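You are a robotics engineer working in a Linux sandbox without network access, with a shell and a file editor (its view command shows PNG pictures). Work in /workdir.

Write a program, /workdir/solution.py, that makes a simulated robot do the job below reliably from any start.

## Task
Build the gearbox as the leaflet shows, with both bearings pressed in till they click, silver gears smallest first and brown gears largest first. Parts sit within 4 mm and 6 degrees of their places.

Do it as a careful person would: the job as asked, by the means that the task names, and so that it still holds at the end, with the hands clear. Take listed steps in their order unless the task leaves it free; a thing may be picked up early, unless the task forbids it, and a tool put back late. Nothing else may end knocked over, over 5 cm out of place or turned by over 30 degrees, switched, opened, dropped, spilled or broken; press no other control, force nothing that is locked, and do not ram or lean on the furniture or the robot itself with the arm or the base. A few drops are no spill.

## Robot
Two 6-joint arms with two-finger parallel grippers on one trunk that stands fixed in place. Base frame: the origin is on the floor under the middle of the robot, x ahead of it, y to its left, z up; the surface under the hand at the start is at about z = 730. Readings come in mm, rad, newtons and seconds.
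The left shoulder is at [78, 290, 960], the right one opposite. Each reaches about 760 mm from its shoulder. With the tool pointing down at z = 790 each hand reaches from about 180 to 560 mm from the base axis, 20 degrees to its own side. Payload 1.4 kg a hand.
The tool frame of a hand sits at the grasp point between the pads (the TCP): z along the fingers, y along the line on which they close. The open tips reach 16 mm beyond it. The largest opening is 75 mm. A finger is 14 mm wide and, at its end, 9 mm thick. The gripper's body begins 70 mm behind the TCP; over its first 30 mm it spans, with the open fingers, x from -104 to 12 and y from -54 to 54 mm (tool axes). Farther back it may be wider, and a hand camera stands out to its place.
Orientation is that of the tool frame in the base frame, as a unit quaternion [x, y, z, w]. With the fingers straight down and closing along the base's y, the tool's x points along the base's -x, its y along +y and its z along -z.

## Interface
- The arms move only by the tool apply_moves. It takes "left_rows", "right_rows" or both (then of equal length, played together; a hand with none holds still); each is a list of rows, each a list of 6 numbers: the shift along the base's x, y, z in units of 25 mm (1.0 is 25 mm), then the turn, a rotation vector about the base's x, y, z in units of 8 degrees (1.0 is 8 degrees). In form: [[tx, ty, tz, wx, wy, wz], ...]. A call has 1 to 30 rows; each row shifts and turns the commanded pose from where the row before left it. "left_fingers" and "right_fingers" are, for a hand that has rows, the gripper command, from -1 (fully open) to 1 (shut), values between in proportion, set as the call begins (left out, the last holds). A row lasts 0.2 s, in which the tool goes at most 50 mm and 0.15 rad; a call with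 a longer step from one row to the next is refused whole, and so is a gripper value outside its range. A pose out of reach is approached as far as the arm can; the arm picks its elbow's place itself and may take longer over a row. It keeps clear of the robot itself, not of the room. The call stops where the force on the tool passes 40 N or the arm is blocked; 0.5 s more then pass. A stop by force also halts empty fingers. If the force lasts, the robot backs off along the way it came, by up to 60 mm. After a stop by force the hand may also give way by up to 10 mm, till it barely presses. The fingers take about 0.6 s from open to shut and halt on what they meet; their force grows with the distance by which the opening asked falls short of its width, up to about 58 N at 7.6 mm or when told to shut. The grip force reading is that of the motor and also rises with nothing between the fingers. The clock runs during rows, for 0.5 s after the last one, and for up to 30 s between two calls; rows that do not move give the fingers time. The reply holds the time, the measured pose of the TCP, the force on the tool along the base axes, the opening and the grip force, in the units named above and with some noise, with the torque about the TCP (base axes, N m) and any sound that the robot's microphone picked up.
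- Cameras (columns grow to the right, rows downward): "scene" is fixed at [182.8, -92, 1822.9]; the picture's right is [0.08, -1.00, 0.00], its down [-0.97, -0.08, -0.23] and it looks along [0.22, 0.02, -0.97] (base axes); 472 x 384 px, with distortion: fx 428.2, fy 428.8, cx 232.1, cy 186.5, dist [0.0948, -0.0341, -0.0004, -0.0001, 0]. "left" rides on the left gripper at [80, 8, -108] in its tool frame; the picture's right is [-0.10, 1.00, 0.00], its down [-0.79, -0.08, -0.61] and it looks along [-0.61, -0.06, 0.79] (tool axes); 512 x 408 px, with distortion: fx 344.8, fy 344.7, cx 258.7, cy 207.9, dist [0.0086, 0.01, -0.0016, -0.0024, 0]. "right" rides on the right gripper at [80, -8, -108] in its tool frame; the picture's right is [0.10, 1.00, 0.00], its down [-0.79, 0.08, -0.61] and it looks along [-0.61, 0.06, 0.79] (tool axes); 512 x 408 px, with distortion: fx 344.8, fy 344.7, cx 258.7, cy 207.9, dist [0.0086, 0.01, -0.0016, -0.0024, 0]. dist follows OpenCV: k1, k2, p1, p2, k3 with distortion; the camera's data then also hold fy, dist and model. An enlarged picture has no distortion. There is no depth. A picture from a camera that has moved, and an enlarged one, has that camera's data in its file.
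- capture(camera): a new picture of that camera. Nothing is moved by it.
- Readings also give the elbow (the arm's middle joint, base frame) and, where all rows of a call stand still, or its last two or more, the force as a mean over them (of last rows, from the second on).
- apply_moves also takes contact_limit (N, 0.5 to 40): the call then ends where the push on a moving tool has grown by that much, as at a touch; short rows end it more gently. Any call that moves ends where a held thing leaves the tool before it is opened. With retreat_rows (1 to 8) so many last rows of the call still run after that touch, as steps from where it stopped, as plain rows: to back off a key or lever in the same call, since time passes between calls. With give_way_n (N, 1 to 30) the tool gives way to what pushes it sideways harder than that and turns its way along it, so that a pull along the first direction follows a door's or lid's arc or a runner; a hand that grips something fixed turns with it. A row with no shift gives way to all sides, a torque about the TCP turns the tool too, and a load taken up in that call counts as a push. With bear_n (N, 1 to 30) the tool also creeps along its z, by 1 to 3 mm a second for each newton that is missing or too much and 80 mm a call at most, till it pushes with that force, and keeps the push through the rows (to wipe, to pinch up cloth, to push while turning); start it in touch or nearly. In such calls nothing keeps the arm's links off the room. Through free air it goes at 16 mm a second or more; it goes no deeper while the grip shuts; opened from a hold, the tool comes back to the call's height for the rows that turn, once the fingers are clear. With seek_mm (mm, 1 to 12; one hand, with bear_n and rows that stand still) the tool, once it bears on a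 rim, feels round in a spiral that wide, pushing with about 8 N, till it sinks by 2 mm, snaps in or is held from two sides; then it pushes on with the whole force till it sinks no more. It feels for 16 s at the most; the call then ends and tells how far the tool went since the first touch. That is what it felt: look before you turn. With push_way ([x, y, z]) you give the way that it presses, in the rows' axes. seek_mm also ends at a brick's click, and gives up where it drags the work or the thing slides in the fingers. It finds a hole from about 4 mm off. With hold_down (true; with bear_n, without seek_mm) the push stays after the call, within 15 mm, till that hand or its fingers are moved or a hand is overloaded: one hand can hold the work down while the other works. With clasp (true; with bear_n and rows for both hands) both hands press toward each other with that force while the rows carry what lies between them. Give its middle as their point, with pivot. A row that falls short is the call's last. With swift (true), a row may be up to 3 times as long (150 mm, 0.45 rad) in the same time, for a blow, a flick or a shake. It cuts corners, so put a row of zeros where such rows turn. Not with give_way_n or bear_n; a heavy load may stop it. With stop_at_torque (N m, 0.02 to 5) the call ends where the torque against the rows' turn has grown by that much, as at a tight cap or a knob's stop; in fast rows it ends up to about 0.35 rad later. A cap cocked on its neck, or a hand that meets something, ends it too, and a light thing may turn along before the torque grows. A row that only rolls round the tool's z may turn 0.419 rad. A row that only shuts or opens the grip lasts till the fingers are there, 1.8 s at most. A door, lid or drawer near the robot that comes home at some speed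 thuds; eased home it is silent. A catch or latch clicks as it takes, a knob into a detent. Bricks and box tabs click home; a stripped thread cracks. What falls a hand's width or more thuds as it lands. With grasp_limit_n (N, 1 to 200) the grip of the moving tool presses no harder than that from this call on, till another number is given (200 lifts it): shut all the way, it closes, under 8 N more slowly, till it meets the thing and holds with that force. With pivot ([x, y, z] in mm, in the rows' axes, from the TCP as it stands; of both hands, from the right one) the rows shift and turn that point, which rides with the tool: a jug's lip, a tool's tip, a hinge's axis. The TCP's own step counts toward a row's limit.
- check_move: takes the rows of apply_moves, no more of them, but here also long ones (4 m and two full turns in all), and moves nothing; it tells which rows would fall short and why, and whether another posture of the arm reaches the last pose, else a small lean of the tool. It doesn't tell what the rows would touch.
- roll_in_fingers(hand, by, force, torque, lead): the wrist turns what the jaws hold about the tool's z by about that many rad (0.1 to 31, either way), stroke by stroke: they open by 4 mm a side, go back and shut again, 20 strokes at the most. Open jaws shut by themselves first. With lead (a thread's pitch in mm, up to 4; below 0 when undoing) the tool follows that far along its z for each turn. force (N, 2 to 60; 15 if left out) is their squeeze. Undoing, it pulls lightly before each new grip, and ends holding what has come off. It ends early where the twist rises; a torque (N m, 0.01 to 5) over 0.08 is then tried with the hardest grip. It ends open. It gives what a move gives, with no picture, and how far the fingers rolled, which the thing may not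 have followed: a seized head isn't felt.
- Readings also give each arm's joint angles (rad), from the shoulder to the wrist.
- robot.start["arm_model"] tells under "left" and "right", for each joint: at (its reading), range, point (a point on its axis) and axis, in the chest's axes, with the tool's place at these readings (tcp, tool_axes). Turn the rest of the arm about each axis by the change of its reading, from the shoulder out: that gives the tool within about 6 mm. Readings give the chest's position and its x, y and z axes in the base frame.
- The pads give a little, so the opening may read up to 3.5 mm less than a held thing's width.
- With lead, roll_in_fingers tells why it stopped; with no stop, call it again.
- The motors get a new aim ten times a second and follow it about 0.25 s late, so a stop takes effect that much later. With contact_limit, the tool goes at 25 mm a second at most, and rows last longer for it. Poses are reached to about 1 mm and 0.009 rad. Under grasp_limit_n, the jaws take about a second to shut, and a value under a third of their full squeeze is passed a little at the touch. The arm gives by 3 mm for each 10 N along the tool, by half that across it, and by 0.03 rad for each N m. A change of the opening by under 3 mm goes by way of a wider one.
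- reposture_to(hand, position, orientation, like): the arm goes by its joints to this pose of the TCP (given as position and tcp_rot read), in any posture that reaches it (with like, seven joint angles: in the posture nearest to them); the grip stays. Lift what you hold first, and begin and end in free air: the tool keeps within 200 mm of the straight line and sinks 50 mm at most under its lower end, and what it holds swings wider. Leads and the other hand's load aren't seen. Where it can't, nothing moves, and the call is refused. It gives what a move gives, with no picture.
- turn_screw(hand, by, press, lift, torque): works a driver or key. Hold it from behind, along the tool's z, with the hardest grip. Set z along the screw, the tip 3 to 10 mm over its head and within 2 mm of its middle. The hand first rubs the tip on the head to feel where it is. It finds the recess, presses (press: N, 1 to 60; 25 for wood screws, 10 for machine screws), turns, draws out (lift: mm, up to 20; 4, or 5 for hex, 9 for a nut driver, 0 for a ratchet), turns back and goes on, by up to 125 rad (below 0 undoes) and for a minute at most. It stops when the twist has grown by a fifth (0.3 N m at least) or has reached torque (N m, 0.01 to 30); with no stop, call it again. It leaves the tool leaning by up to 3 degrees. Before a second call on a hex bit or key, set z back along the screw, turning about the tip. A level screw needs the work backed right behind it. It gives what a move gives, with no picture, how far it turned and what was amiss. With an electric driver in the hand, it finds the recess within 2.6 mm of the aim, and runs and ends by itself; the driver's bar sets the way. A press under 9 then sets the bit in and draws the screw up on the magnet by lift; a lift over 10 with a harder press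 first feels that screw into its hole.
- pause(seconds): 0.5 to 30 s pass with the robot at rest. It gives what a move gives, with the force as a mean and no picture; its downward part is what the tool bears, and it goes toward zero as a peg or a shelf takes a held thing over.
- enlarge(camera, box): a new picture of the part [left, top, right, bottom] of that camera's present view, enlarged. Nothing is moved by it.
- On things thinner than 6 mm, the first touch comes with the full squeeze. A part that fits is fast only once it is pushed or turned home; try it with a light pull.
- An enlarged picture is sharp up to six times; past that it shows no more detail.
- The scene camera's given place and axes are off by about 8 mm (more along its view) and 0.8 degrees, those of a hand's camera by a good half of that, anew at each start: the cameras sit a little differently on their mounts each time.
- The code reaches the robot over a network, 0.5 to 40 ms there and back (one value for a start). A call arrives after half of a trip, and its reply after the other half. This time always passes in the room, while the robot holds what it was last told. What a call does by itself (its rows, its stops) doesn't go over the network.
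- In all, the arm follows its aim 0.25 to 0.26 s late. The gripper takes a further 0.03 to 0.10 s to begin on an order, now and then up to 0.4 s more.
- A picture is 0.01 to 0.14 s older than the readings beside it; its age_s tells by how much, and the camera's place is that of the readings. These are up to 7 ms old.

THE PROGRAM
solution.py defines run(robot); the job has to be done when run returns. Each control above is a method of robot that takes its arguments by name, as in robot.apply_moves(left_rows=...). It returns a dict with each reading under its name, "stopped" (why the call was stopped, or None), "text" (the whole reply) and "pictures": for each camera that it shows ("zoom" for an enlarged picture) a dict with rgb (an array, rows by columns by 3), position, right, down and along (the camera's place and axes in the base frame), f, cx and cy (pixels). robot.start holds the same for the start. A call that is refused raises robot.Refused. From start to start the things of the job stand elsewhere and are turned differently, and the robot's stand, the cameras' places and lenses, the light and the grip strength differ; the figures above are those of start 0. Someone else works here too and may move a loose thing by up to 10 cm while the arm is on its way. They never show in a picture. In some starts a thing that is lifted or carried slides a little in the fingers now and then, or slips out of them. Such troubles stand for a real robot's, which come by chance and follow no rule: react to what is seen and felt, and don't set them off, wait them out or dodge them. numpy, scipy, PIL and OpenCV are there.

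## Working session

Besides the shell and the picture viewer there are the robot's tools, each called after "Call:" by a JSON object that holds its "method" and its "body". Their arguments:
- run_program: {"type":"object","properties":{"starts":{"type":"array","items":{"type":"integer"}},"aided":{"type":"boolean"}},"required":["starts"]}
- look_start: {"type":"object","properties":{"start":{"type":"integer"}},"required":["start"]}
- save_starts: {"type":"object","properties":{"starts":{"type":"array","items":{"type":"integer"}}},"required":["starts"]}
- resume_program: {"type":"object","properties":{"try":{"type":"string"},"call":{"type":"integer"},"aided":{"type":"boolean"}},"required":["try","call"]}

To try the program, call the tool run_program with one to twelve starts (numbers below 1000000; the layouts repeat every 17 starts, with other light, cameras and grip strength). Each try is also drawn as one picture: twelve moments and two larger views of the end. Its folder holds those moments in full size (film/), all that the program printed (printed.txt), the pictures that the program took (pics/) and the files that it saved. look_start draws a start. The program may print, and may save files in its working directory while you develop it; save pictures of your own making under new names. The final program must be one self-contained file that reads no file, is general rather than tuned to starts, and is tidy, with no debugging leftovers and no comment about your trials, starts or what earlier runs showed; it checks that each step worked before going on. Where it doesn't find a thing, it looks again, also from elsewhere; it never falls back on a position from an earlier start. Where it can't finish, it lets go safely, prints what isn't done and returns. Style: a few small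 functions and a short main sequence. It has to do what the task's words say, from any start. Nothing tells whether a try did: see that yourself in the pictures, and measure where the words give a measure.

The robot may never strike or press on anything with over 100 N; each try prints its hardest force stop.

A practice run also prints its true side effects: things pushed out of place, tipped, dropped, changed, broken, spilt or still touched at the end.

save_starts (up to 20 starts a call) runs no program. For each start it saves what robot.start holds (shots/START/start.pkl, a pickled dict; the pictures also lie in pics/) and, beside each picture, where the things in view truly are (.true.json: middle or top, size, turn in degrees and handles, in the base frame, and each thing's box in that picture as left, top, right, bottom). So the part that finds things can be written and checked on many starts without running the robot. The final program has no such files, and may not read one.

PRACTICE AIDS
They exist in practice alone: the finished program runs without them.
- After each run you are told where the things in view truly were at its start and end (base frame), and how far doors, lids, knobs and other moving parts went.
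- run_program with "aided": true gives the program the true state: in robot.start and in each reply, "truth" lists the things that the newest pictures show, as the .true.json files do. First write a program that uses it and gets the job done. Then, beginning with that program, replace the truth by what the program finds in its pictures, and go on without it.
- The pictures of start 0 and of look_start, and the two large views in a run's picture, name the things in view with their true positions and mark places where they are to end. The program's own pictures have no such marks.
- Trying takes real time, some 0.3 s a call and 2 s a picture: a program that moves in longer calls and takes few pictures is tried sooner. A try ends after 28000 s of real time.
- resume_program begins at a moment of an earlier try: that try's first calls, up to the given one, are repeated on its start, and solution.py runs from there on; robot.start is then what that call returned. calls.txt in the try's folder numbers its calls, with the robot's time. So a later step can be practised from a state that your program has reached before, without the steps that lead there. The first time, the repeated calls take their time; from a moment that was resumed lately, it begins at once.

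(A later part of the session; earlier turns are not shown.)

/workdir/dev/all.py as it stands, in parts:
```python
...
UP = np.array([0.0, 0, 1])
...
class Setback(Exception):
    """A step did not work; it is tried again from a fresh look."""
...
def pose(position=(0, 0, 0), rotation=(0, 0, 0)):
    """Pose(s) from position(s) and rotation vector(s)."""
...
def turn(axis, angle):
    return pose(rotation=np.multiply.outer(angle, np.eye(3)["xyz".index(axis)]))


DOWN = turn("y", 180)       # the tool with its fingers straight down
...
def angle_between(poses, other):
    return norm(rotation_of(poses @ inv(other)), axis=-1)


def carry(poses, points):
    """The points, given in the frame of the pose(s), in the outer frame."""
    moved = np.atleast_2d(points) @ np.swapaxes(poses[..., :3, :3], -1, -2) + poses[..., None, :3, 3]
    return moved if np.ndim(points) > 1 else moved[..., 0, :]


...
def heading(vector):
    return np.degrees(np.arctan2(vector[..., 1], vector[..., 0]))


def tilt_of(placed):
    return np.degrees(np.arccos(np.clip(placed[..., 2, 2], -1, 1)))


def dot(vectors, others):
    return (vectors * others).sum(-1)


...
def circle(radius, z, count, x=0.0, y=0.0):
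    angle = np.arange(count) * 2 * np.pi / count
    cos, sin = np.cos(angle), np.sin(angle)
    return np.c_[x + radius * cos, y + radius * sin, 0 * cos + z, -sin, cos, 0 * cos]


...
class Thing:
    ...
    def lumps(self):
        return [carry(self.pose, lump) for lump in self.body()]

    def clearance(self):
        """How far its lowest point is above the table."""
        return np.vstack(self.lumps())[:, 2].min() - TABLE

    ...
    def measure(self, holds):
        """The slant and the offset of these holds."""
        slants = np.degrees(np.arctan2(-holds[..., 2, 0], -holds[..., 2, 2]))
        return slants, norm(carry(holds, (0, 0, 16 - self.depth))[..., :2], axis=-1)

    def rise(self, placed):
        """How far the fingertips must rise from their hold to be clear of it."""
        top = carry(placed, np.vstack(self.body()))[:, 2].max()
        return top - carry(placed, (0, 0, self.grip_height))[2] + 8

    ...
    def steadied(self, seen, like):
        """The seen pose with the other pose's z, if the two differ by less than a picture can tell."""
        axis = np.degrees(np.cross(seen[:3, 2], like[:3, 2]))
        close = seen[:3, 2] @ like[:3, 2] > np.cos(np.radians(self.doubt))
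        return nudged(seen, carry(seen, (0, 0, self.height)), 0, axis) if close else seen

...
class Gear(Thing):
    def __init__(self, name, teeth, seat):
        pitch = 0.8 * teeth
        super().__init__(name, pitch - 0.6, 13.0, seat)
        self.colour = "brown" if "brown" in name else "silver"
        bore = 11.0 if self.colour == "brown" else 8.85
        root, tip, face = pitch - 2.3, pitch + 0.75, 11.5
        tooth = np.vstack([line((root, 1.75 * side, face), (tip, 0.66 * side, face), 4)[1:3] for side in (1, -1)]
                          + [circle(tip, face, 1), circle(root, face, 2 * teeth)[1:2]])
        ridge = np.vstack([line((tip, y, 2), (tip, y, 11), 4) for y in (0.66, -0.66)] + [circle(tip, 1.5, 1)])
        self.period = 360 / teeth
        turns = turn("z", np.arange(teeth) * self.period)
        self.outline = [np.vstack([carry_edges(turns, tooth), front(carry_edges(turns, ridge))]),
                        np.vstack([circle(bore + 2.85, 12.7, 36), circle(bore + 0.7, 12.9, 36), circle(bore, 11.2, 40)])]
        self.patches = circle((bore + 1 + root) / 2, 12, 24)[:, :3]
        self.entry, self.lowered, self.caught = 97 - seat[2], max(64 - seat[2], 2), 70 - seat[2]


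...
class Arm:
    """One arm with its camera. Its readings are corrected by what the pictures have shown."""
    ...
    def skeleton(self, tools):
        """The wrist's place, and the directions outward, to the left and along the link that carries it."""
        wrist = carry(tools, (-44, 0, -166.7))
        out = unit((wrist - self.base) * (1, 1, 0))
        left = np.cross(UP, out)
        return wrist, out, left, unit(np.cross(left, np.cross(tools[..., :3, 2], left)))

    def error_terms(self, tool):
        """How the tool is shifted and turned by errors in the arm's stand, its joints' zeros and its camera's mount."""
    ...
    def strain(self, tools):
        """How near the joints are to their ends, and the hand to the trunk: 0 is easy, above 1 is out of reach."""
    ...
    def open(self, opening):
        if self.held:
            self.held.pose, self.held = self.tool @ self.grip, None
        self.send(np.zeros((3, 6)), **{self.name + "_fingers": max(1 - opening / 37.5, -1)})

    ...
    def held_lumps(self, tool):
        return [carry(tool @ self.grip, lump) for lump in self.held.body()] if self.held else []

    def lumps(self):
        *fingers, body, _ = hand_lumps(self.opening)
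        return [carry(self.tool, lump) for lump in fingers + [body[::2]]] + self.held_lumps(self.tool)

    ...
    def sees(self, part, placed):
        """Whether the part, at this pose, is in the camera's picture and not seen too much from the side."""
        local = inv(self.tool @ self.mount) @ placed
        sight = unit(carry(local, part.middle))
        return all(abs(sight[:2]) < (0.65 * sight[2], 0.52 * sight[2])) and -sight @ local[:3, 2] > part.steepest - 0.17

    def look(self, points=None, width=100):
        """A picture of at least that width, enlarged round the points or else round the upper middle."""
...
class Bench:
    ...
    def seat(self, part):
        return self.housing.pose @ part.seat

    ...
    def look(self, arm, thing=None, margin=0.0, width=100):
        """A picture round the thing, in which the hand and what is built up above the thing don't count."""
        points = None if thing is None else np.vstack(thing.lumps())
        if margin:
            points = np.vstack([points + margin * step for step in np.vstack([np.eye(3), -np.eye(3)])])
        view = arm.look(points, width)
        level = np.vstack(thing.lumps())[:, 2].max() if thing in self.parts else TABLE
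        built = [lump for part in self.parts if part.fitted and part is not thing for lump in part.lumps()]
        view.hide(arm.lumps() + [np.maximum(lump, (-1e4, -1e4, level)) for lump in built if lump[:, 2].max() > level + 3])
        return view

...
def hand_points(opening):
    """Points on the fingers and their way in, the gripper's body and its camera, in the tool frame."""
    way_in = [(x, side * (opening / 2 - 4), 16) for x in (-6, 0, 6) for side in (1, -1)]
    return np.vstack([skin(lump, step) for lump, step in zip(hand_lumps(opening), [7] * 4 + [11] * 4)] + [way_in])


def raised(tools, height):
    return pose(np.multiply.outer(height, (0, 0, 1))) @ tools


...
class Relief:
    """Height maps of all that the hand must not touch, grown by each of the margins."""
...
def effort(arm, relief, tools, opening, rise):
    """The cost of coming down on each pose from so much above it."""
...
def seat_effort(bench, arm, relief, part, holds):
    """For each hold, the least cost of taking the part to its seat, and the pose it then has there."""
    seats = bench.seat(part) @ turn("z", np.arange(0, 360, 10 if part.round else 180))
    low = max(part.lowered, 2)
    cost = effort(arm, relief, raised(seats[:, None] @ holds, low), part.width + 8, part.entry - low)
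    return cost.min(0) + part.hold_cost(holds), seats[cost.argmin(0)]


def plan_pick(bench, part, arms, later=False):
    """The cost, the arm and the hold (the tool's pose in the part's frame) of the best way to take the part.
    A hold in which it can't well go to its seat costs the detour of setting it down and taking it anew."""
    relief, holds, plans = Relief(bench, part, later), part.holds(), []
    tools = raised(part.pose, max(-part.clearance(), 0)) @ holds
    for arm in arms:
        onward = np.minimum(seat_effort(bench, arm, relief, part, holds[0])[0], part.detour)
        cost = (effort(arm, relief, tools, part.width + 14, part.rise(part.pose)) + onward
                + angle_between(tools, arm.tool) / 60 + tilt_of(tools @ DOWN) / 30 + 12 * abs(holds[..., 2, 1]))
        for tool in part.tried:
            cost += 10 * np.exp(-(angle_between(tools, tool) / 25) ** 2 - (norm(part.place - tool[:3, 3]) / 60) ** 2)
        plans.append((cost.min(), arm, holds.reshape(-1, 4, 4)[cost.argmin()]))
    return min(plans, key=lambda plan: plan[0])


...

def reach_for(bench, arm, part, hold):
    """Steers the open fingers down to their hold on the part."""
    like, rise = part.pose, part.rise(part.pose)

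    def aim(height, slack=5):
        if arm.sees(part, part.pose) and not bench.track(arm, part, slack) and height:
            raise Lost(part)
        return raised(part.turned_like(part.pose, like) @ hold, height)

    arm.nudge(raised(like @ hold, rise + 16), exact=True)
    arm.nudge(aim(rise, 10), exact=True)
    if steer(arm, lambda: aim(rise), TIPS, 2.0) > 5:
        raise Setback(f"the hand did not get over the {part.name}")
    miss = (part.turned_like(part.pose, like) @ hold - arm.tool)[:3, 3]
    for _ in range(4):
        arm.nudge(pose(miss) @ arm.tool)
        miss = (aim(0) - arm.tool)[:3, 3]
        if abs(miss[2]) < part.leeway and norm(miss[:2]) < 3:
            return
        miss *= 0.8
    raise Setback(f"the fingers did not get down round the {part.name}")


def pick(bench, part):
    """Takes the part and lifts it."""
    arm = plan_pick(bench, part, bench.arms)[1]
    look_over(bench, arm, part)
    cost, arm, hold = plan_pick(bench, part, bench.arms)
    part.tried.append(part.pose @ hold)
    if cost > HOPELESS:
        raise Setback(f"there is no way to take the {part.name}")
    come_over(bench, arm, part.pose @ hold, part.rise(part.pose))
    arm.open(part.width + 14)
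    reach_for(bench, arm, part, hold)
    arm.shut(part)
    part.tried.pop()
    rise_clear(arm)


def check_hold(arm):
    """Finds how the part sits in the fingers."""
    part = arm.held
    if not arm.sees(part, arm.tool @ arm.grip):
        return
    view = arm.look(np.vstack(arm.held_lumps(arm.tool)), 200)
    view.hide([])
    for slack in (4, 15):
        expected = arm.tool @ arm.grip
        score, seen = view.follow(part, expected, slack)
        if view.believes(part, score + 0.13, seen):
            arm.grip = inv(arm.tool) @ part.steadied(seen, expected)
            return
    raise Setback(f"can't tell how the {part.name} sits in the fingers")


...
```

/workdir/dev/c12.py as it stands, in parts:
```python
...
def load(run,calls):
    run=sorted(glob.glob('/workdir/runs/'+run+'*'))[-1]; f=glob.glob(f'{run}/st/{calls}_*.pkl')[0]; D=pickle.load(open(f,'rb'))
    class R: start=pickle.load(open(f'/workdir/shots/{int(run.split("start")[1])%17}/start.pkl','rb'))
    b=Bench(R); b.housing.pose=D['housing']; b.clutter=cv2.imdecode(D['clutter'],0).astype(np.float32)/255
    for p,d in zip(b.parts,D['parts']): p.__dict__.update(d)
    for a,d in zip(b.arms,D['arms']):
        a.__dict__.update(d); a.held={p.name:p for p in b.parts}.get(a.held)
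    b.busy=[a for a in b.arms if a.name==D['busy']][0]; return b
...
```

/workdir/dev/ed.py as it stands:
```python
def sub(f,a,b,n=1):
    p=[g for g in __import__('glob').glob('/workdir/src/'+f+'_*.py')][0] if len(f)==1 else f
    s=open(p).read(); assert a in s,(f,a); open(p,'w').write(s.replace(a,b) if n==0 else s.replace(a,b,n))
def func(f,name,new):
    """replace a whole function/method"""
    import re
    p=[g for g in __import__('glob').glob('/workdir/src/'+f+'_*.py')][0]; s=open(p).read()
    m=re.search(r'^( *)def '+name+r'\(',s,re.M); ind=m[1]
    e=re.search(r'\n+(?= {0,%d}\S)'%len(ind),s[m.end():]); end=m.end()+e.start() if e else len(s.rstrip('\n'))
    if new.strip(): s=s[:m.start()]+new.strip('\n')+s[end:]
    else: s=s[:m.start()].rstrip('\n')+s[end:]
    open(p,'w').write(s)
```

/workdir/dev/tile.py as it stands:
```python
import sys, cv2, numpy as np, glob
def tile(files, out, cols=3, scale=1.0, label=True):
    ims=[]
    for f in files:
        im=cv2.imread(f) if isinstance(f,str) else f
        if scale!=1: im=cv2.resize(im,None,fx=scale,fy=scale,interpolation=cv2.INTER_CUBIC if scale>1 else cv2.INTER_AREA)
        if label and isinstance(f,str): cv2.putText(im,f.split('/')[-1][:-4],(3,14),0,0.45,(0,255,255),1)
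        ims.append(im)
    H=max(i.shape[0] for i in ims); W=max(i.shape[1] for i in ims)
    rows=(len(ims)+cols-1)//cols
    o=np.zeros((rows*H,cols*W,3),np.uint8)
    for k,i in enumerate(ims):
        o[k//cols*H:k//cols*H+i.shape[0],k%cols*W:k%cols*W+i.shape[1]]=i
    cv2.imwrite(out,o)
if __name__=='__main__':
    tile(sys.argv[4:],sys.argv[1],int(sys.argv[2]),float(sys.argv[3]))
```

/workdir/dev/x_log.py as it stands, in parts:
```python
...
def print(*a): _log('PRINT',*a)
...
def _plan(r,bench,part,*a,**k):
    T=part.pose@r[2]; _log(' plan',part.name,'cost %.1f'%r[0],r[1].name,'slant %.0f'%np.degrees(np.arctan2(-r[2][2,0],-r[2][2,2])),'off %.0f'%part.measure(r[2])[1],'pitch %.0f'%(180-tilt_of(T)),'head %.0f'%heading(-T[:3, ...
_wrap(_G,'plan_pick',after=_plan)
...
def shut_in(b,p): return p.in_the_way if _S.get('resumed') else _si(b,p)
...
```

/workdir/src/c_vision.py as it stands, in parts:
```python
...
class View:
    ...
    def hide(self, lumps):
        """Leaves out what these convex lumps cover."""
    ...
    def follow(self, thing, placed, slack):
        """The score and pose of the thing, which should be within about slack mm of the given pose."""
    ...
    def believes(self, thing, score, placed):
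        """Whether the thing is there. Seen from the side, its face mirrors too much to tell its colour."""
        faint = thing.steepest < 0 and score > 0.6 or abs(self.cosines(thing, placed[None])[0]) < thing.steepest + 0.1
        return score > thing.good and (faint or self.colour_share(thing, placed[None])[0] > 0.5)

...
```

View /workdir/dev/t.png

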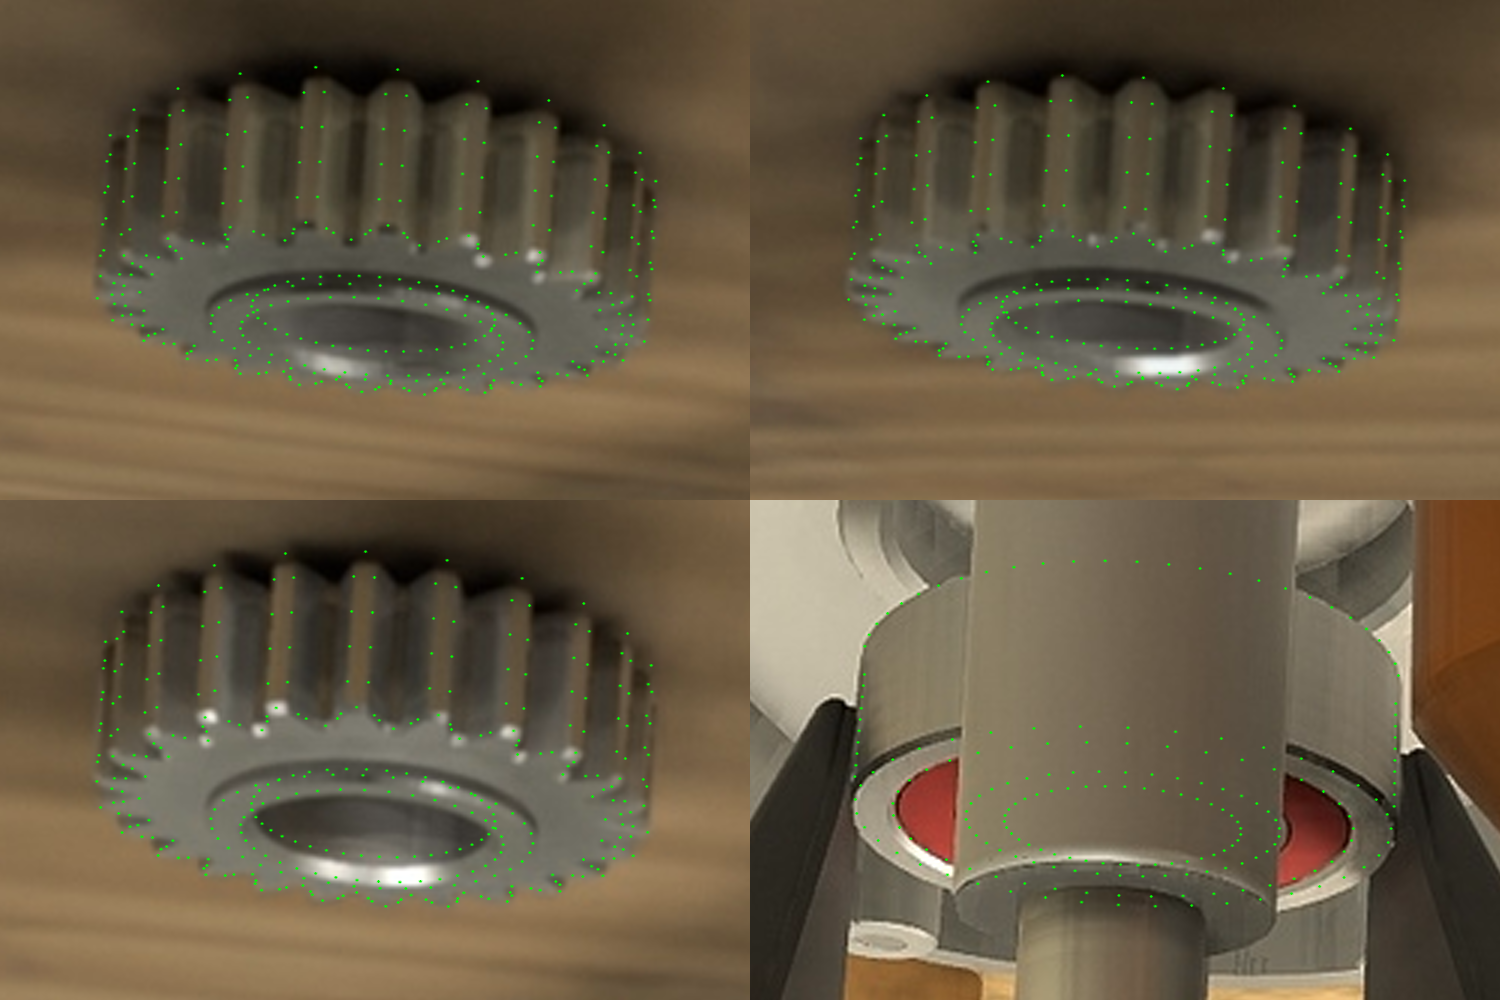

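```bash
cd /workdir/dev && python3 - <<'E'
from ed import *
sub('b','[circle(tip, 1.5, 1)]','[circle(tip, 2, 1)]')
func('g','check_hold','''def check_hold(arm):
    """Finds how the part sits in the fingers, unless it can't be seen there. Tells whether all is well."""
    part, expected = arm.held, arm.tool @ arm.grip
    if not arm.sees(part, expected):
        return True
    view = arm.look(np.vstack(arm.held_lumps(arm.tool)), 200)
    view.hide([])
    for slack in (4, 15):
        expected = arm.tool @ arm.grip
        score, seen = view.follow(part, expected, slack)
        if view.believes(part, score + 0.13, seen):
            arm.grip = inv(arm.tool) @ part.steadied(seen, expected)
            return True
    return False
''')
sub('g','''    part, expected = arm.held, arm.tool @ arm.grip
    if not arm.sees(part, expected):
''','''    part = arm.held
    if not arm.sees(part, arm.tool @ arm.grip):
''')
sub('g','''        check_hold(arm)
        if not all(''','''        if not check_hold(arm):
            raise Setback(f"can't tell how the {part.name} sits in the fingers")
        if not all(''')
sub('e','''        view.hide(arm.lumps() + [np.maximum''','''        built += self.housing.lumps()[-2:] if thing in self.parts else []
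        view.hide(arm.lumps() + [np.maximum''')
E
cat c12.py | head -20; cat > c16.py <<'E'
from lib import *
from c12 import load
def elbow(arm,tools):
    wrist,out,left,link=arm.skeleton(tools); a=wrist-73.7*link-arm.base; far,high=dot(a,out)-20,a[...,2]; span=np.hypot(far,high)
    bend=np.arccos(np.clip((span**2-264**2-252.2**2)/(2*264*252.2),-1,1)); sh=np.arctan2(far,high)-np.arctan2(252.2*np.sin(bend),264+252.2*np.cos(bend))
    return arm.base+out*(20+264*np.sin(sh))+264*np.cos(sh)*UP
for run in ('024_start0','024_start13','024_start5','024_start10'):
    f=sorted(glob.glob(f'/workdir/runs/{run}/st/*'),key=lambda s:int(s.split('/')[-1].split('_')[0]))[10]; D=pickle.load(open(f,'rb'))
    for d in D['arms']:
        a=Arm.__new__(Arm); a.__dict__.update(d)
        def E(T): a.reply={a.name+'_elbow':elbow(a,T)}; return a.error_terms(T)@a.errors
        T=pose(D['housing'][:3,3]+(0,0,110))@turn('z',heading(D['housing'][:3,3]-a.base))@DOWN
        print(run,a.name,E(T),'d30',E(raised(T,-30))-E(T))
E
python3 c16.py
```

```text
from lib import *
import os
def load(run,calls):
    run=sorted(glob.glob('/workdir/runs/'+run+'*'))[-1]; f=glob.glob(f'{run}/st/{calls}_*.pkl')[0]; D=pickle.load(open(f,'rb'))
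    class R: start=pickle.load(open(f'/workdir/shots/{int(run.split("start")[1])%17}/start.pkl','rb'))
    b=Bench(R); b.housing.pose=D['housing']; b.clutter=cv2.imdecode(D['clutter'],0).astype(np.float32)/255
    for p,d in zip(b.parts,D['parts']): p.__dict__.update(d)
    for a,d in zip(b.arms,D['arms']):
        a.__dict__.update(d); a.held={p.name:p for p in b.parts}.get(a.held)
    b.busy=[a for a in b.arms if a.name==D['busy']][0]; return b
def show(T): return f'{T[:3,3]} pitch {180-tilt_of(T):.0f} z {T[:3,2]} x {T[:3,0]}'
if __name__=='__main__':
    b=load('021_start13',279); a=b.busy; p=a.held
    for k in range(3):
        c,G=min((plan_spot(b,a,p,l) for l in p.lays()),key=lambda r:r[0]); print(c,show(G),a.strain(G)); hi=aloft(a,raised(G,30),load_points(a)); print('  ',show(hi),a.strain(hi))
        s,e=a.polar(a.tool),a.polar(hi); print(s,e); print(a.strain(a.from_polar(s+np.outer(np.linspace(0,1,11),e-s))))
024_start0 left [ 1.66 -8.04  0.16  2.17 -0.5  -1.09] d30 [-0.2   0.2   0.02  0.    0.    0.  ]
024_start0 right [  2.69 -12.87  -4.96   1.     0.14  -0.07] d30 [-0.04 -0.03  0.    0.    0.    0.  ]
024_start13 left [ 0.14 -2.46 -4.41  1.23 -0.48 -2.5 ] d30 [-0.12  0.12  0.01  0.    0.    0.  ]
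024_start13 right [-9.87 -2.21  2.78 -1.52 -0.68 -3.7 ] d30 [-0.14 -0.09  0.07  0.    0.    0.  ]
024_start5 left [16.21 -5.38  4.3   2.03  1.41 -2.01] d30 [-0.25  0.34  0.    0.    0.    0.  ]
024_start5 right [ 12.71 -23.33  -1.5   -0.35   0.11  -0.66] d30 [-0.17 -0.14  0.08  0.    0.    0.  ]
024_start10 left [ -2.34 -13.6   -6.59   3.24  -1.63  -0.52] d30 [-0.23  0.38  0.02  0.    0.    0.  ]
024_start10 right [-13.2  -18.34  -0.69  -2.16  -0.55   1.58] d30 [-0.18 -0.13  0.26  0.    0.    0.  ]
```

```bash
cd /workdir/dev; cat c6.py; (python3 c6.py 0 1 2 3 4 5 6 7 8 > /tmp/a.txt &  python3 c6.py 9 10 11 12 13 14 15 16 > /tmp/b.txt; wait); cat /tmp/a.txt /tmp/b.txt | cut -c1-260
```

```text
from lib import *
class R: 
    def __init__(s,l): s.start=pickle.load(open(f'/workdir/shots/{l}/start.pkl','rb'))
HX={}
for L in (map(int,sys.argv[1:]) if len(sys.argv)>1 else range(17)):
    b=Bench(R(L)); b.clutter[:]=0; T=truth(L)
    ref=T.get('black spring cap') or None
    if ref: h=np.array(ref['centre'][:2])+(-65,-465)
    else:
        c=[t for t in T.values() if 'drain' in t['name']]; h=np.array(c[0]['centre'][:2])+(-65,502) if c else None
    if L==6: h=np.array([475.,45])
    if h is None: print(L,'no housing',list(T)); continue
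    b.housing.pose=pose((*h,730))
    for p in b.parts:
        if p.name not in T: continue
        t=T[p.name]; Rr=turn('z',t['yaw']+(90 if p.name=='bridge' else 0))@turn('y',t['tilt'] if p.name!='bridge' else 0)
        if 0<t['tilt']<45 and abs(t['centre'][0]-h[0])<95 and abs(t['centre'][1]-h[1])<115: Rr=turn('y',t['tilt']*np.sign(t['centre'][0]-h[0]))
        p.pose=pose(t['centre'])@Rr@pose(-p.middle)
    print('   shut in:',[(p.name,round(plan_pick(b,p,b.arms)[0])) for p in b.parts[3:] if shut_in(b,p)],end='')
    out=[]; t0=time.time()
    for p in b.parts:
        if p.pose is not None:
            p.pose=raised(p.pose,max(-p.clearance(),0))
            c,arm,hold=plan_pick(b,p,b.arms); on=seat_effort(b,arm,Relief(b,p),p,hold[None])[0][0]; sl=np.degrees(np.arctan2(-hold[2,0],-hold[2,2]))
            if c>14 or on>14: out.append(f"{p.name}{p.place.round().astype(int).tolist()} t{tilt_of(p.pose):.0f} {c:.0f}/{on:.0f} {arm.name[0]} s{sl:.0f} o{p.measure(hold)[1]:.0f}")
        p.pose=b.seat(p); p.fitted=True
    print(L,h,'; '.join(out))
   shut in: []0 [375.  -5.] small silver gear[271, -85, 736] t0 19/4 l s5 o1
   shut in: []1 [ 375. -105.] large silver gear[263, -129, 736] t0 20/2 r s10 o2
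   shut in: [('large silver gear', 32)]2 [325.  95.] large silver gear[227, 121, 736] t0 120/2 l s-10 o2
   shut in: []3 [375.  -5.] 
   shut in: [('medium brown gear', 47)]4 [325.  45.] medium brown gear[220, 88, 736] t0 120/2 l s-10 o2
   shut in: []5 [325. -55.] large bearing[226, 32, 736] t0 42/133 r s40 o2; silver shaft[450, 55, 746] t101 17/2118 r s120 o1; bridge[231, -162, 736] t0 29/41 r s-30 o47
   shut in: []6 [475.  45.] large bearing[454, 24, 743] t22 127/2 l s0 o0; medium silver gear[467, -42, 741] t13 119/2 l s0 o0; large silver gear[548, 68, 740] t0 120/2 l s5 o1
   shut in: []7 [425. -55.] 
   shut in: []8 [425. -55.] medium silver gear[724, -264, 736] t0 17/17 r s50 o5
   shut in: []9 [375. -55.] large bearing[456, -4, 742] t20 16/123 r s30 o3
   shut in: []10 [ 325. -105.] brown shaft[441, -100, 746] t79 16/218 r s-80 o1
   shut in: []11 [ 475. -105.] small bearing[548, -31, 742] t0 32/5 r s25 o3; large bearing[629, 209, 736] t0 16/124 l s30 o3; brown shaft[397, 229, 742] t94 14/216 l s90 o0; large brown gear[666, -8, 740] t0 17/16 l s50 o7; small brown gear[757, -365, 736] t0
   shut in: []12 [375.  -5.] small silver gear[631, -44, 736] t0 15/12 r s40 o2
   shut in: []13 [425. -55.] medium silver gear[718, -234, 736] t0 17/17 r s50 o5
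   shut in: [('medium brown gear', 28)]14 [325. -55.] silver shaft[430, -49, 747] t86 17/217 r s-80 o1; medium brown gear[226, 48, 736] t0 37/10 r s40 o2; bridge[285, -189, 736] t0 126/4 l s5 o1
   shut in: []15 [375.  -5.] large bearing[615, 134, 743] t22 16/137 l s50 o5; small brown gear[280, 52, 736] t0 23/3 r s15 o3
   shut in: []16 [ 325. -105.] large bearing[235, -28, 741] t14 132/122 l s-25 o4; brown shaft[229, 81, 769] t0 18/5 r s40 o2
```

```bash
cd /workdir; python3 - <<'E'
import cv2,glob,numpy as np
ims=[]
for L in (6,14,16,2,4,11):
    f=glob.glob(f'shots/{L}/pics/*scene.png')[0]; im=cv2.imread(f)[60:300,40:440]; im=cv2.resize(im,None,fx=1.9,fy=1.9,interpolation=cv2.INTER_CUBIC); cv2.putText(im,str(L),(5,25),0,1,(0,255,255),2); ims.append(im)
cv2.imwrite('dev/t.png',np.vstack([np.hstack(ims[i:i+2]) for i in (0,2,4)]))
E
```

```text
(no output)
```

View /workdir/dev/t.png

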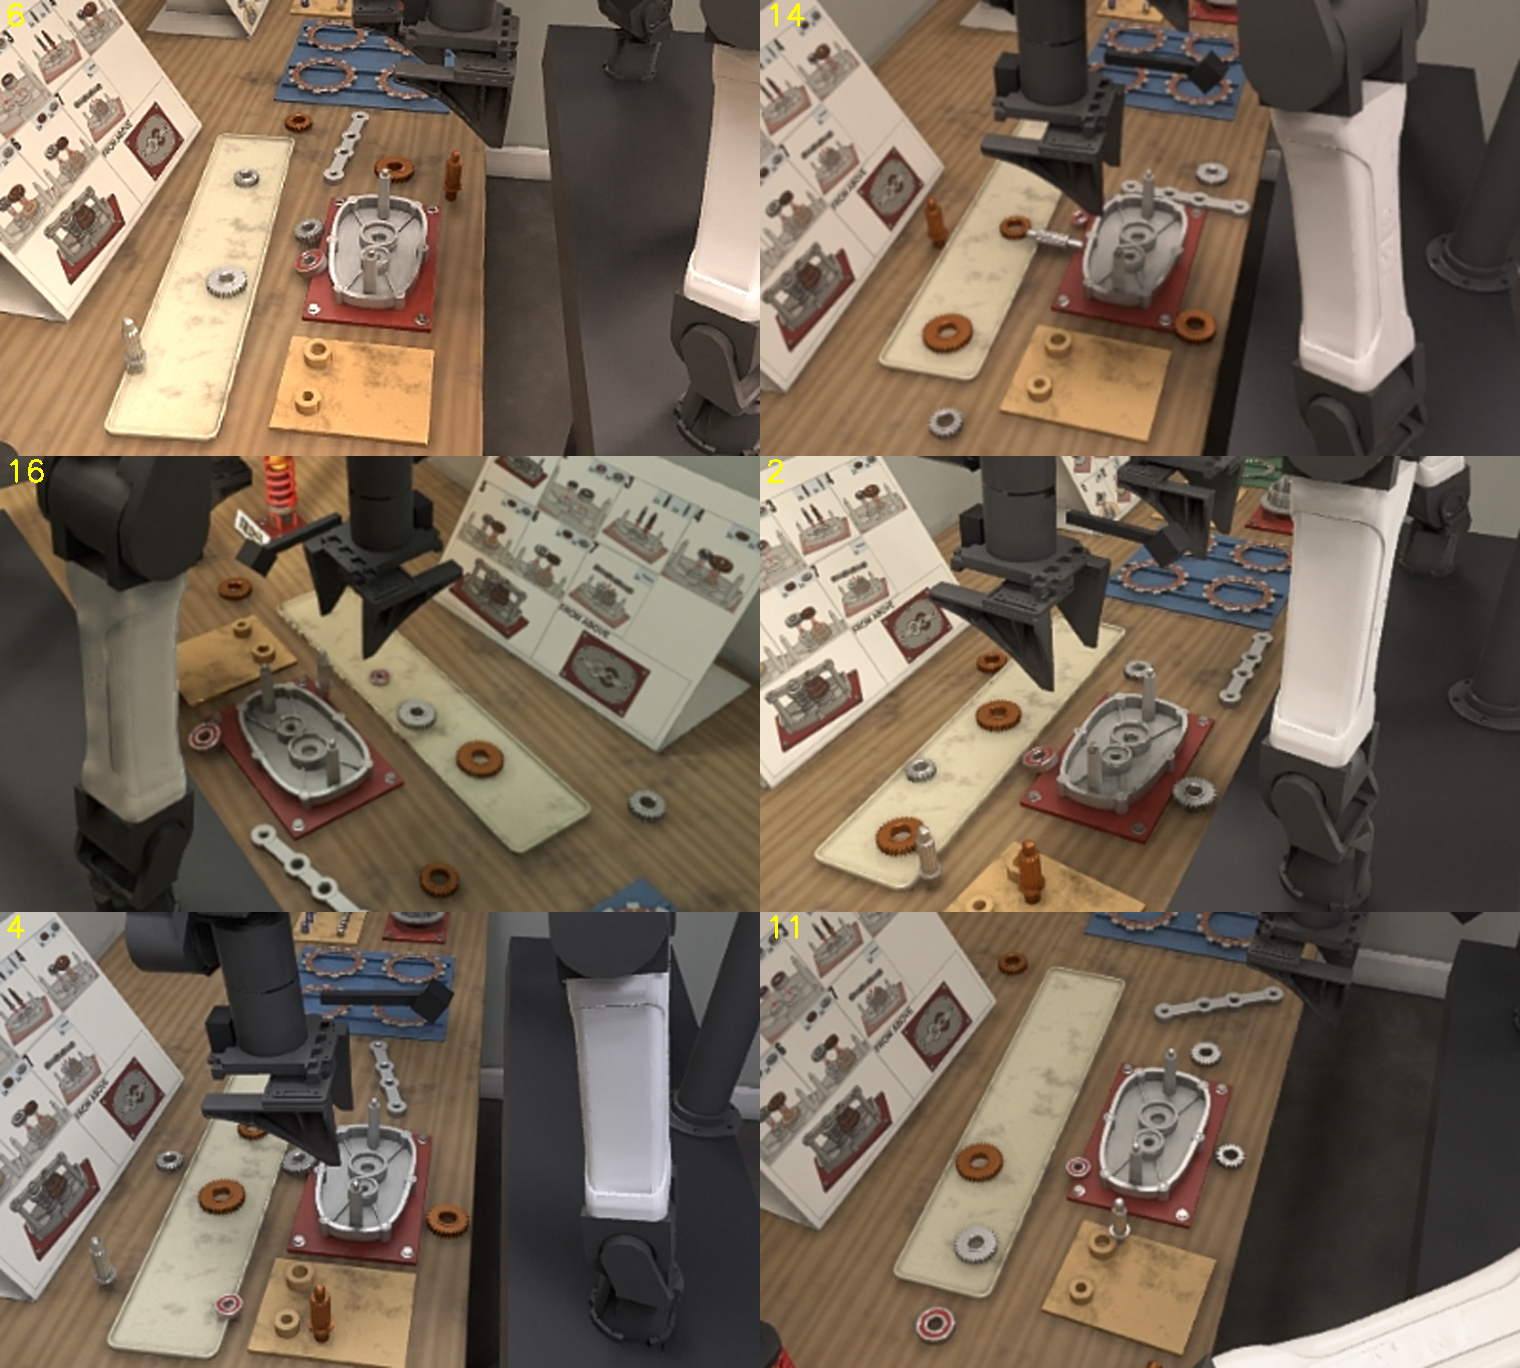

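```bash
cd /workdir/dev && python3 - <<'E'
from ed import *
func('f','plan_pick','''def plan_pick(bench, part, later=False):
    """The best way to take the part: its cost, the arm, the hold (the tool's pose in the part's frame) and the
    fingers' play. A hold in which it can't well go to its seat costs the detour of setting it down and taking it anew."""
    relief, holds, plans = Relief(bench, part, later), part.holds(), []
    tools = raised(part.pose, max(-part.clearance(), 0)) @ holds
    liking = tilt_of(tools @ DOWN) / 30 + 12 * abs(holds[..., 2, 1])
    for tool in part.tried:
        liking += 10 * np.exp(-(angle_between(tools, tool) / 25) ** 2 - (norm(part.place - tool[:3, 3]) / 60) ** 2)
    for arm in bench.arms:
        onward = np.minimum(seat_effort(bench, arm, relief, part, holds[0])[0], part.detour)
        for play, price in ((14, 0), (7, 6)):
            if all(plan[0] > price + 2 for plan in plans):
                cost = effort(arm, relief, tools, part.width + play, part.rise(part.pose))
                cost += price + onward + liking + angle_between(tools, arm.tool) / 60
                plans.append((cost.min(), arm, holds.reshape(-1, 4, 4)[cost.argmin()], play))
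    return min(plans, key=lambda plan: plan[0])
''')
sub('f',"if all(plan[0] > price + 2 for plan in plans):","if all(plan[0] > price for plan in plans):")
sub('g',"plan_pick(bench, part, bench.arms","plan_pick(bench, part",0)
sub('g',"cost, arm, hold = plan_pick","cost, arm, hold, play = plan_pick")
sub('g',"""    arm.open(part.width + 14)
    reach_for(bench, arm, part, hold)""","""    arm.open(part.width + play)
    reach_for(bench, arm, part, hold, play)""")
sub('g',"def reach_for(bench, arm, part, hold):","def reach_for(bench, arm, part, hold, play):")
sub('g',"TIPS, 2.0) > 5:","TIPS, play / 7) > 5:")
sub('x_log.py',"'at',part.place)","'play',r[3],'at',part.place)")
s=open('c6.py').read()
s=s.replace("h=np.array([475.,45])","h=np.array([375.,-5])").replace("plan_pick(b,p,b.arms)","plan_pick(b,p)").replace("c,arm,hold=","c,arm,hold,play=").replace("o{p.measure(hold)[1]:.0f}","o{p.measure(hold)[1]:.0f} p{play} st{arm.strain(p.pose@hold):.2f}")
s=s.replace("    print('   shut in:',[(p.name,round(plan_pick(b,p)[0])) for p in b.parts[3:] if shut_in(b,p)],end='')\n","    S=[p for p in b.parts[3:] if shut_in(b,p)]\n    for p in S: r=plan_pick(b,p); print('shut in',p.name,round(r[0]),r[1].name,r[3],np.round(p.measure(r[2])),'st%.2f'%r[1].strain(p.pose@r[2]),end='; '); p.pose=None\n")
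open('c6.py','w').write(s)
E
(python3 c6.py 0 1 2 4 5 6 > /tmp/a.txt &  python3 c6.py 11 14 15 16 > /tmp/b.txt; wait); cat /tmp/a.txt /tmp/b.txt | cut -c1-460
```

```text
0 [375.  -5.] small silver gear[271, -85, 736] t0 19/4 l s5 o1 p14 st0.87
1 [ 375. -105.] large silver gear[263, -129, 736] t0 19/2 r s10 o2 p7 st0.33
shut in large silver gear 32 right 14 [40.  2.] st0.83; 2 [325.  95.] 
shut in medium brown gear 47 right 14 [45.  2.] st0.77; 4 [325.  45.] 
5 [325. -55.] large bearing[226, 32, 736] t0 42/133 r s40 o2 p14 st0.97; silver shaft[450, 55, 746] t101 17/2118 r s120 o1 p14 st0.00; bridge[231, -162, 736] t0 28/31 r s0 o50 p7 st0.63
6 [375.  -5.] large bearing[454, 24, 743] t22 16/127 l s35 o2 p14 st0.00
11 [ 475. -105.] small bearing[548, -31, 742] t0 31/4 r s20 o3 p7 st0.82; large bearing[629, 209, 736] t0 16/124 l s30 o3 p14 st0.00; brown shaft[397, 229, 742] t94 14/216 l s90 o0 p14 st0.00; large brown gear[666, -8, 740] t0 17/16 l s50 o7 p14 st0.34; small brown gear[757, -365, 736] t0 27/17 r s50 o5 p14 st0.86
shut in medium brown gear 28 right 14 [40.  2.] st0.95; 14 [325. -55.] silver shaft[430, -49, 747] t86 17/217 r s-80 o1 p14 st0.00; bridge[285, -189, 736] t0 45/30 r s-5 o49 p7 st0.00
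15 [375.  -5.] large bearing[615, 134, 743] t22 16/137 l s50 o5 p14 st0.00; small brown gear[280, 52, 736] t0 23/3 r s15 o3 p14 st0.73
16 [ 325. -105.] large bearing[235, -28, 741] t14 132/122 l s-25 o4 p14 st1.01; brown shaft[229, 81, 769] t0 18/5 r s40 o2 p14 st0.79
```

```bash
cd /workdir/dev && cat > c17.py <<'E'
from lib import *
s=open('c6.py').read(); s=s[:s.index("    S=[p for p")].replace("for L in (map(int,sys.argv[1:]) if len(sys.argv)>1 else range(17)):","for L in [int(sys.argv[1])]:"); exec(s)
p=[q for q in b.parts if q.name==sys.argv[2]][0]
if 'later' in sys.argv:
    for q in b.parts[:b.parts.index(p)]: q.pose=b.seat(q)
p.pose=raised(p.pose,max(-p.clearance(),0)); rel=Relief(b,p); holds=p.holds().reshape(-1,4,4); tools=p.pose@holds
for arm in b.arms:
  for play in (14,7):
    st=np.maximum(arm.strain(tools),arm.strain(raised(tools,p.rise(p.pose)))); ok=st<1.15; rc=rel.cost(carry(tools[ok],hand_points(p.width+play))); ef=effort(arm,rel,tools[ok],p.width+play,p.rise(p.pose))
    for i in np.argsort(rc+40*st[ok])[:3]:
        T=tools[ok][i]; print(arm.name,play,'strain %.2f relief %.0f effort %.0f'%(st[ok][i],rc[i],ef[i]),'slant',np.round(p.measure(holds[ok][i])),'pitch %.0f head %.0f'%(180-tilt_of(T),heading(-T[:3,0])),T[:3,2])
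E
python3 c17.py 16 "large bearing"; echo; python3 c17.py 5 "large bearing"; echo;  python3 c17.py 14 bridge later; python3 - <<'E'
import pickle,glob
import numpy as np
for f in ('P.pkl','P2.pkl'): 
    d=pickle.load(open(f,'rb')); print(f,type(d),len(d))
print(glob.glob('/workdir/runs/*/probe.pkl'))
E
```

```text
left 14 strain 1.05 relief 2 effort 118 slant [50.  2.] pitch 37 head -164 [-0.54 -0.26 -0.8 ]
left 14 strain 1.09 relief 10 effort 120 slant [50.  5.] pitch 37 head -164 [-0.54 -0.26 -0.8 ]
left 14 strain 0.53 relief 124 effort 127 slant [-30.   3.] pitch 23 head 45 [-0.1  -0.38 -0.92]
left 7 strain 1.05 relief 2 effort 118 slant [50.  2.] pitch 37 head -164 [-0.54 -0.26 -0.8 ]
left 7 strain 1.09 relief 4 effort 120 slant [50.  5.] pitch 37 head -164 [-0.54 -0.26 -0.8 ]
left 7 strain 0.53 relief 124 effort 127 slant [-30.   3.] pitch 23 head 45 [-0.1  -0.38 -0.92]
right 14 strain 0.53 relief 124 effort 127 slant [-30.   3.] pitch 23 head 45 [-0.1  -0.38 -0.92]
right 14 strain 0.53 relief 124 effort 127 slant [-30.   3.] pitch 23 head -45 [-0.1   0.38 -0.92]
right 14 strain 0.57 relief 124 effort 128 slant [-30.   3.] pitch 21 head -36 [-0.16  0.32 -0.93]
right 7 strain 0.53 relief 124 effort 127 slant [-30.   3.] pitch 23 head 45 [-0.1  -0.38 -0.92]
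right 7 strain 0.53 relief 124 effort 127 slant [-30.   3.] pitch 23 head -45 [-0.1   0.38 -0.92]
right 7 strain 0.57 relief 124 effort 128 slant [-30.   3.] pitch 21 head -36 [-0.16  0.32 -0.93]

left 14 strain 0.00 relief 124 effort 162 slant [-30.   3.] pitch 30 head -35 [-0.41  0.29 -0.87]
left 14 strain 0.00 relief 124 effort 162 slant [-30.   3.] pitch 30 head -25 [-0.45  0.21 -0.87]
left 14 strain 0.00 relief 124 effort 132 slant [-30.   3.] pitch 30 head 25 [-0.45 -0.21 -0.87]
left 7 strain 0.00 relief 124 effort 162 slant [-30.   3.] pitch 30 head -35 [-0.41  0.29 -0.87]
left 7 strain 0.00 relief 124 effort 162 slant [-30.   3.] pitch 30 head -25 [-0.45  0.21 -0.87]
left 7 strain 0.00 relief 124 effort 126 slant [-30.   3.] pitch 30 head 25 [-0.45 -0.21 -0.87]
right 14 strain 1.10 relief 4 effort 121 slant [35.  2.] pitch 35 head 165 [-0.55  0.15 -0.82]
right 14 strain 0.97 relief 10 effort 24 slant [40.  2.] pitch 40 head 155 [-0.58  0.27 -0.77]
right 14 strain 0.00 relief 124 effort 127 slant [-30.   3.] pitch 30 head -15 [-0.48  0.13 -0.87]
right 7 strain 1.10 relief 2 effort 121 slant [35.  2.] pitch 35 head 165 [-0.55  0.15 -0.82]
right 7 strain 0.97 relief 10 effort 24 slant [40.  2.] pitch 40 head 155 [-0.58  0.27 -0.77]
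right 7 strain 0.00 relief 124 effort 132 slant [-30.   3.] pitch 30 head -15 [-0.48  0.13 -0.87]

left 14 strain 0.18 relief 124 effort 125 slant [25. 53.] pitch 27 head 2 [ 0.41 -0.18 -0.89]
left 14 strain 0.30 relief 124 effort 125 slant [20. 53.] pitch 22 head 1 [ 0.33 -0.18 -0.93]
left 14 strain 0.47 relief 124 effort 127 slant [30. 53.] pitch 31 head 3 [ 0.49 -0.18 -0.85]
left 7 strain 0.70 relief 24 effort 30 slant [30. 53.] pitch 30 head -3 [ 0.5  -0.03 -0.87]
left 7 strain 0.75 relief 24 effort 32 slant [35. 52.] pitch 35 head -3 [ 0.57 -0.03 -0.82]
left 7 strain 0.96 relief 24 effort 39 slant [40. 52.] pitch 40 head -3 [ 0.64 -0.03 -0.77]
right 14 strain 0.00 relief 124 effort 125 slant [-30.   3.] pitch 30 head -3 [-0.5   0.03 -0.87]
right 14 strain 0.00 relief 124 effort 124 slant [-30.  47.] pitch 30 head -3 [-0.5   0.03 -0.87]
right 14 strain 0.00 relief 124 effort 125 slant [-30.  53.] pitch 30 head -3 [-0.5   0.03 -0.87]
right 7 strain 0.00 relief 24 effort 24 slant [-20.  46.] pitch 20 head -3 [-0.34  0.02 -0.94]
right 7 strain 0.00 relief 24 effort 24 slant [-15.  47.] pitch 15 head -3 [-0.26  0.01 -0.97]
right 7 strain 0.00 relief 24 effort 24 slant [-10.  48.] pitch 10 head -3 [-0.17  0.01 -0.98]
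P.pkl <class 'tuple'> 2
P2.pkl <class 'dict'> 42
['/workdir/runs/020_start5/probe.pkl']
```

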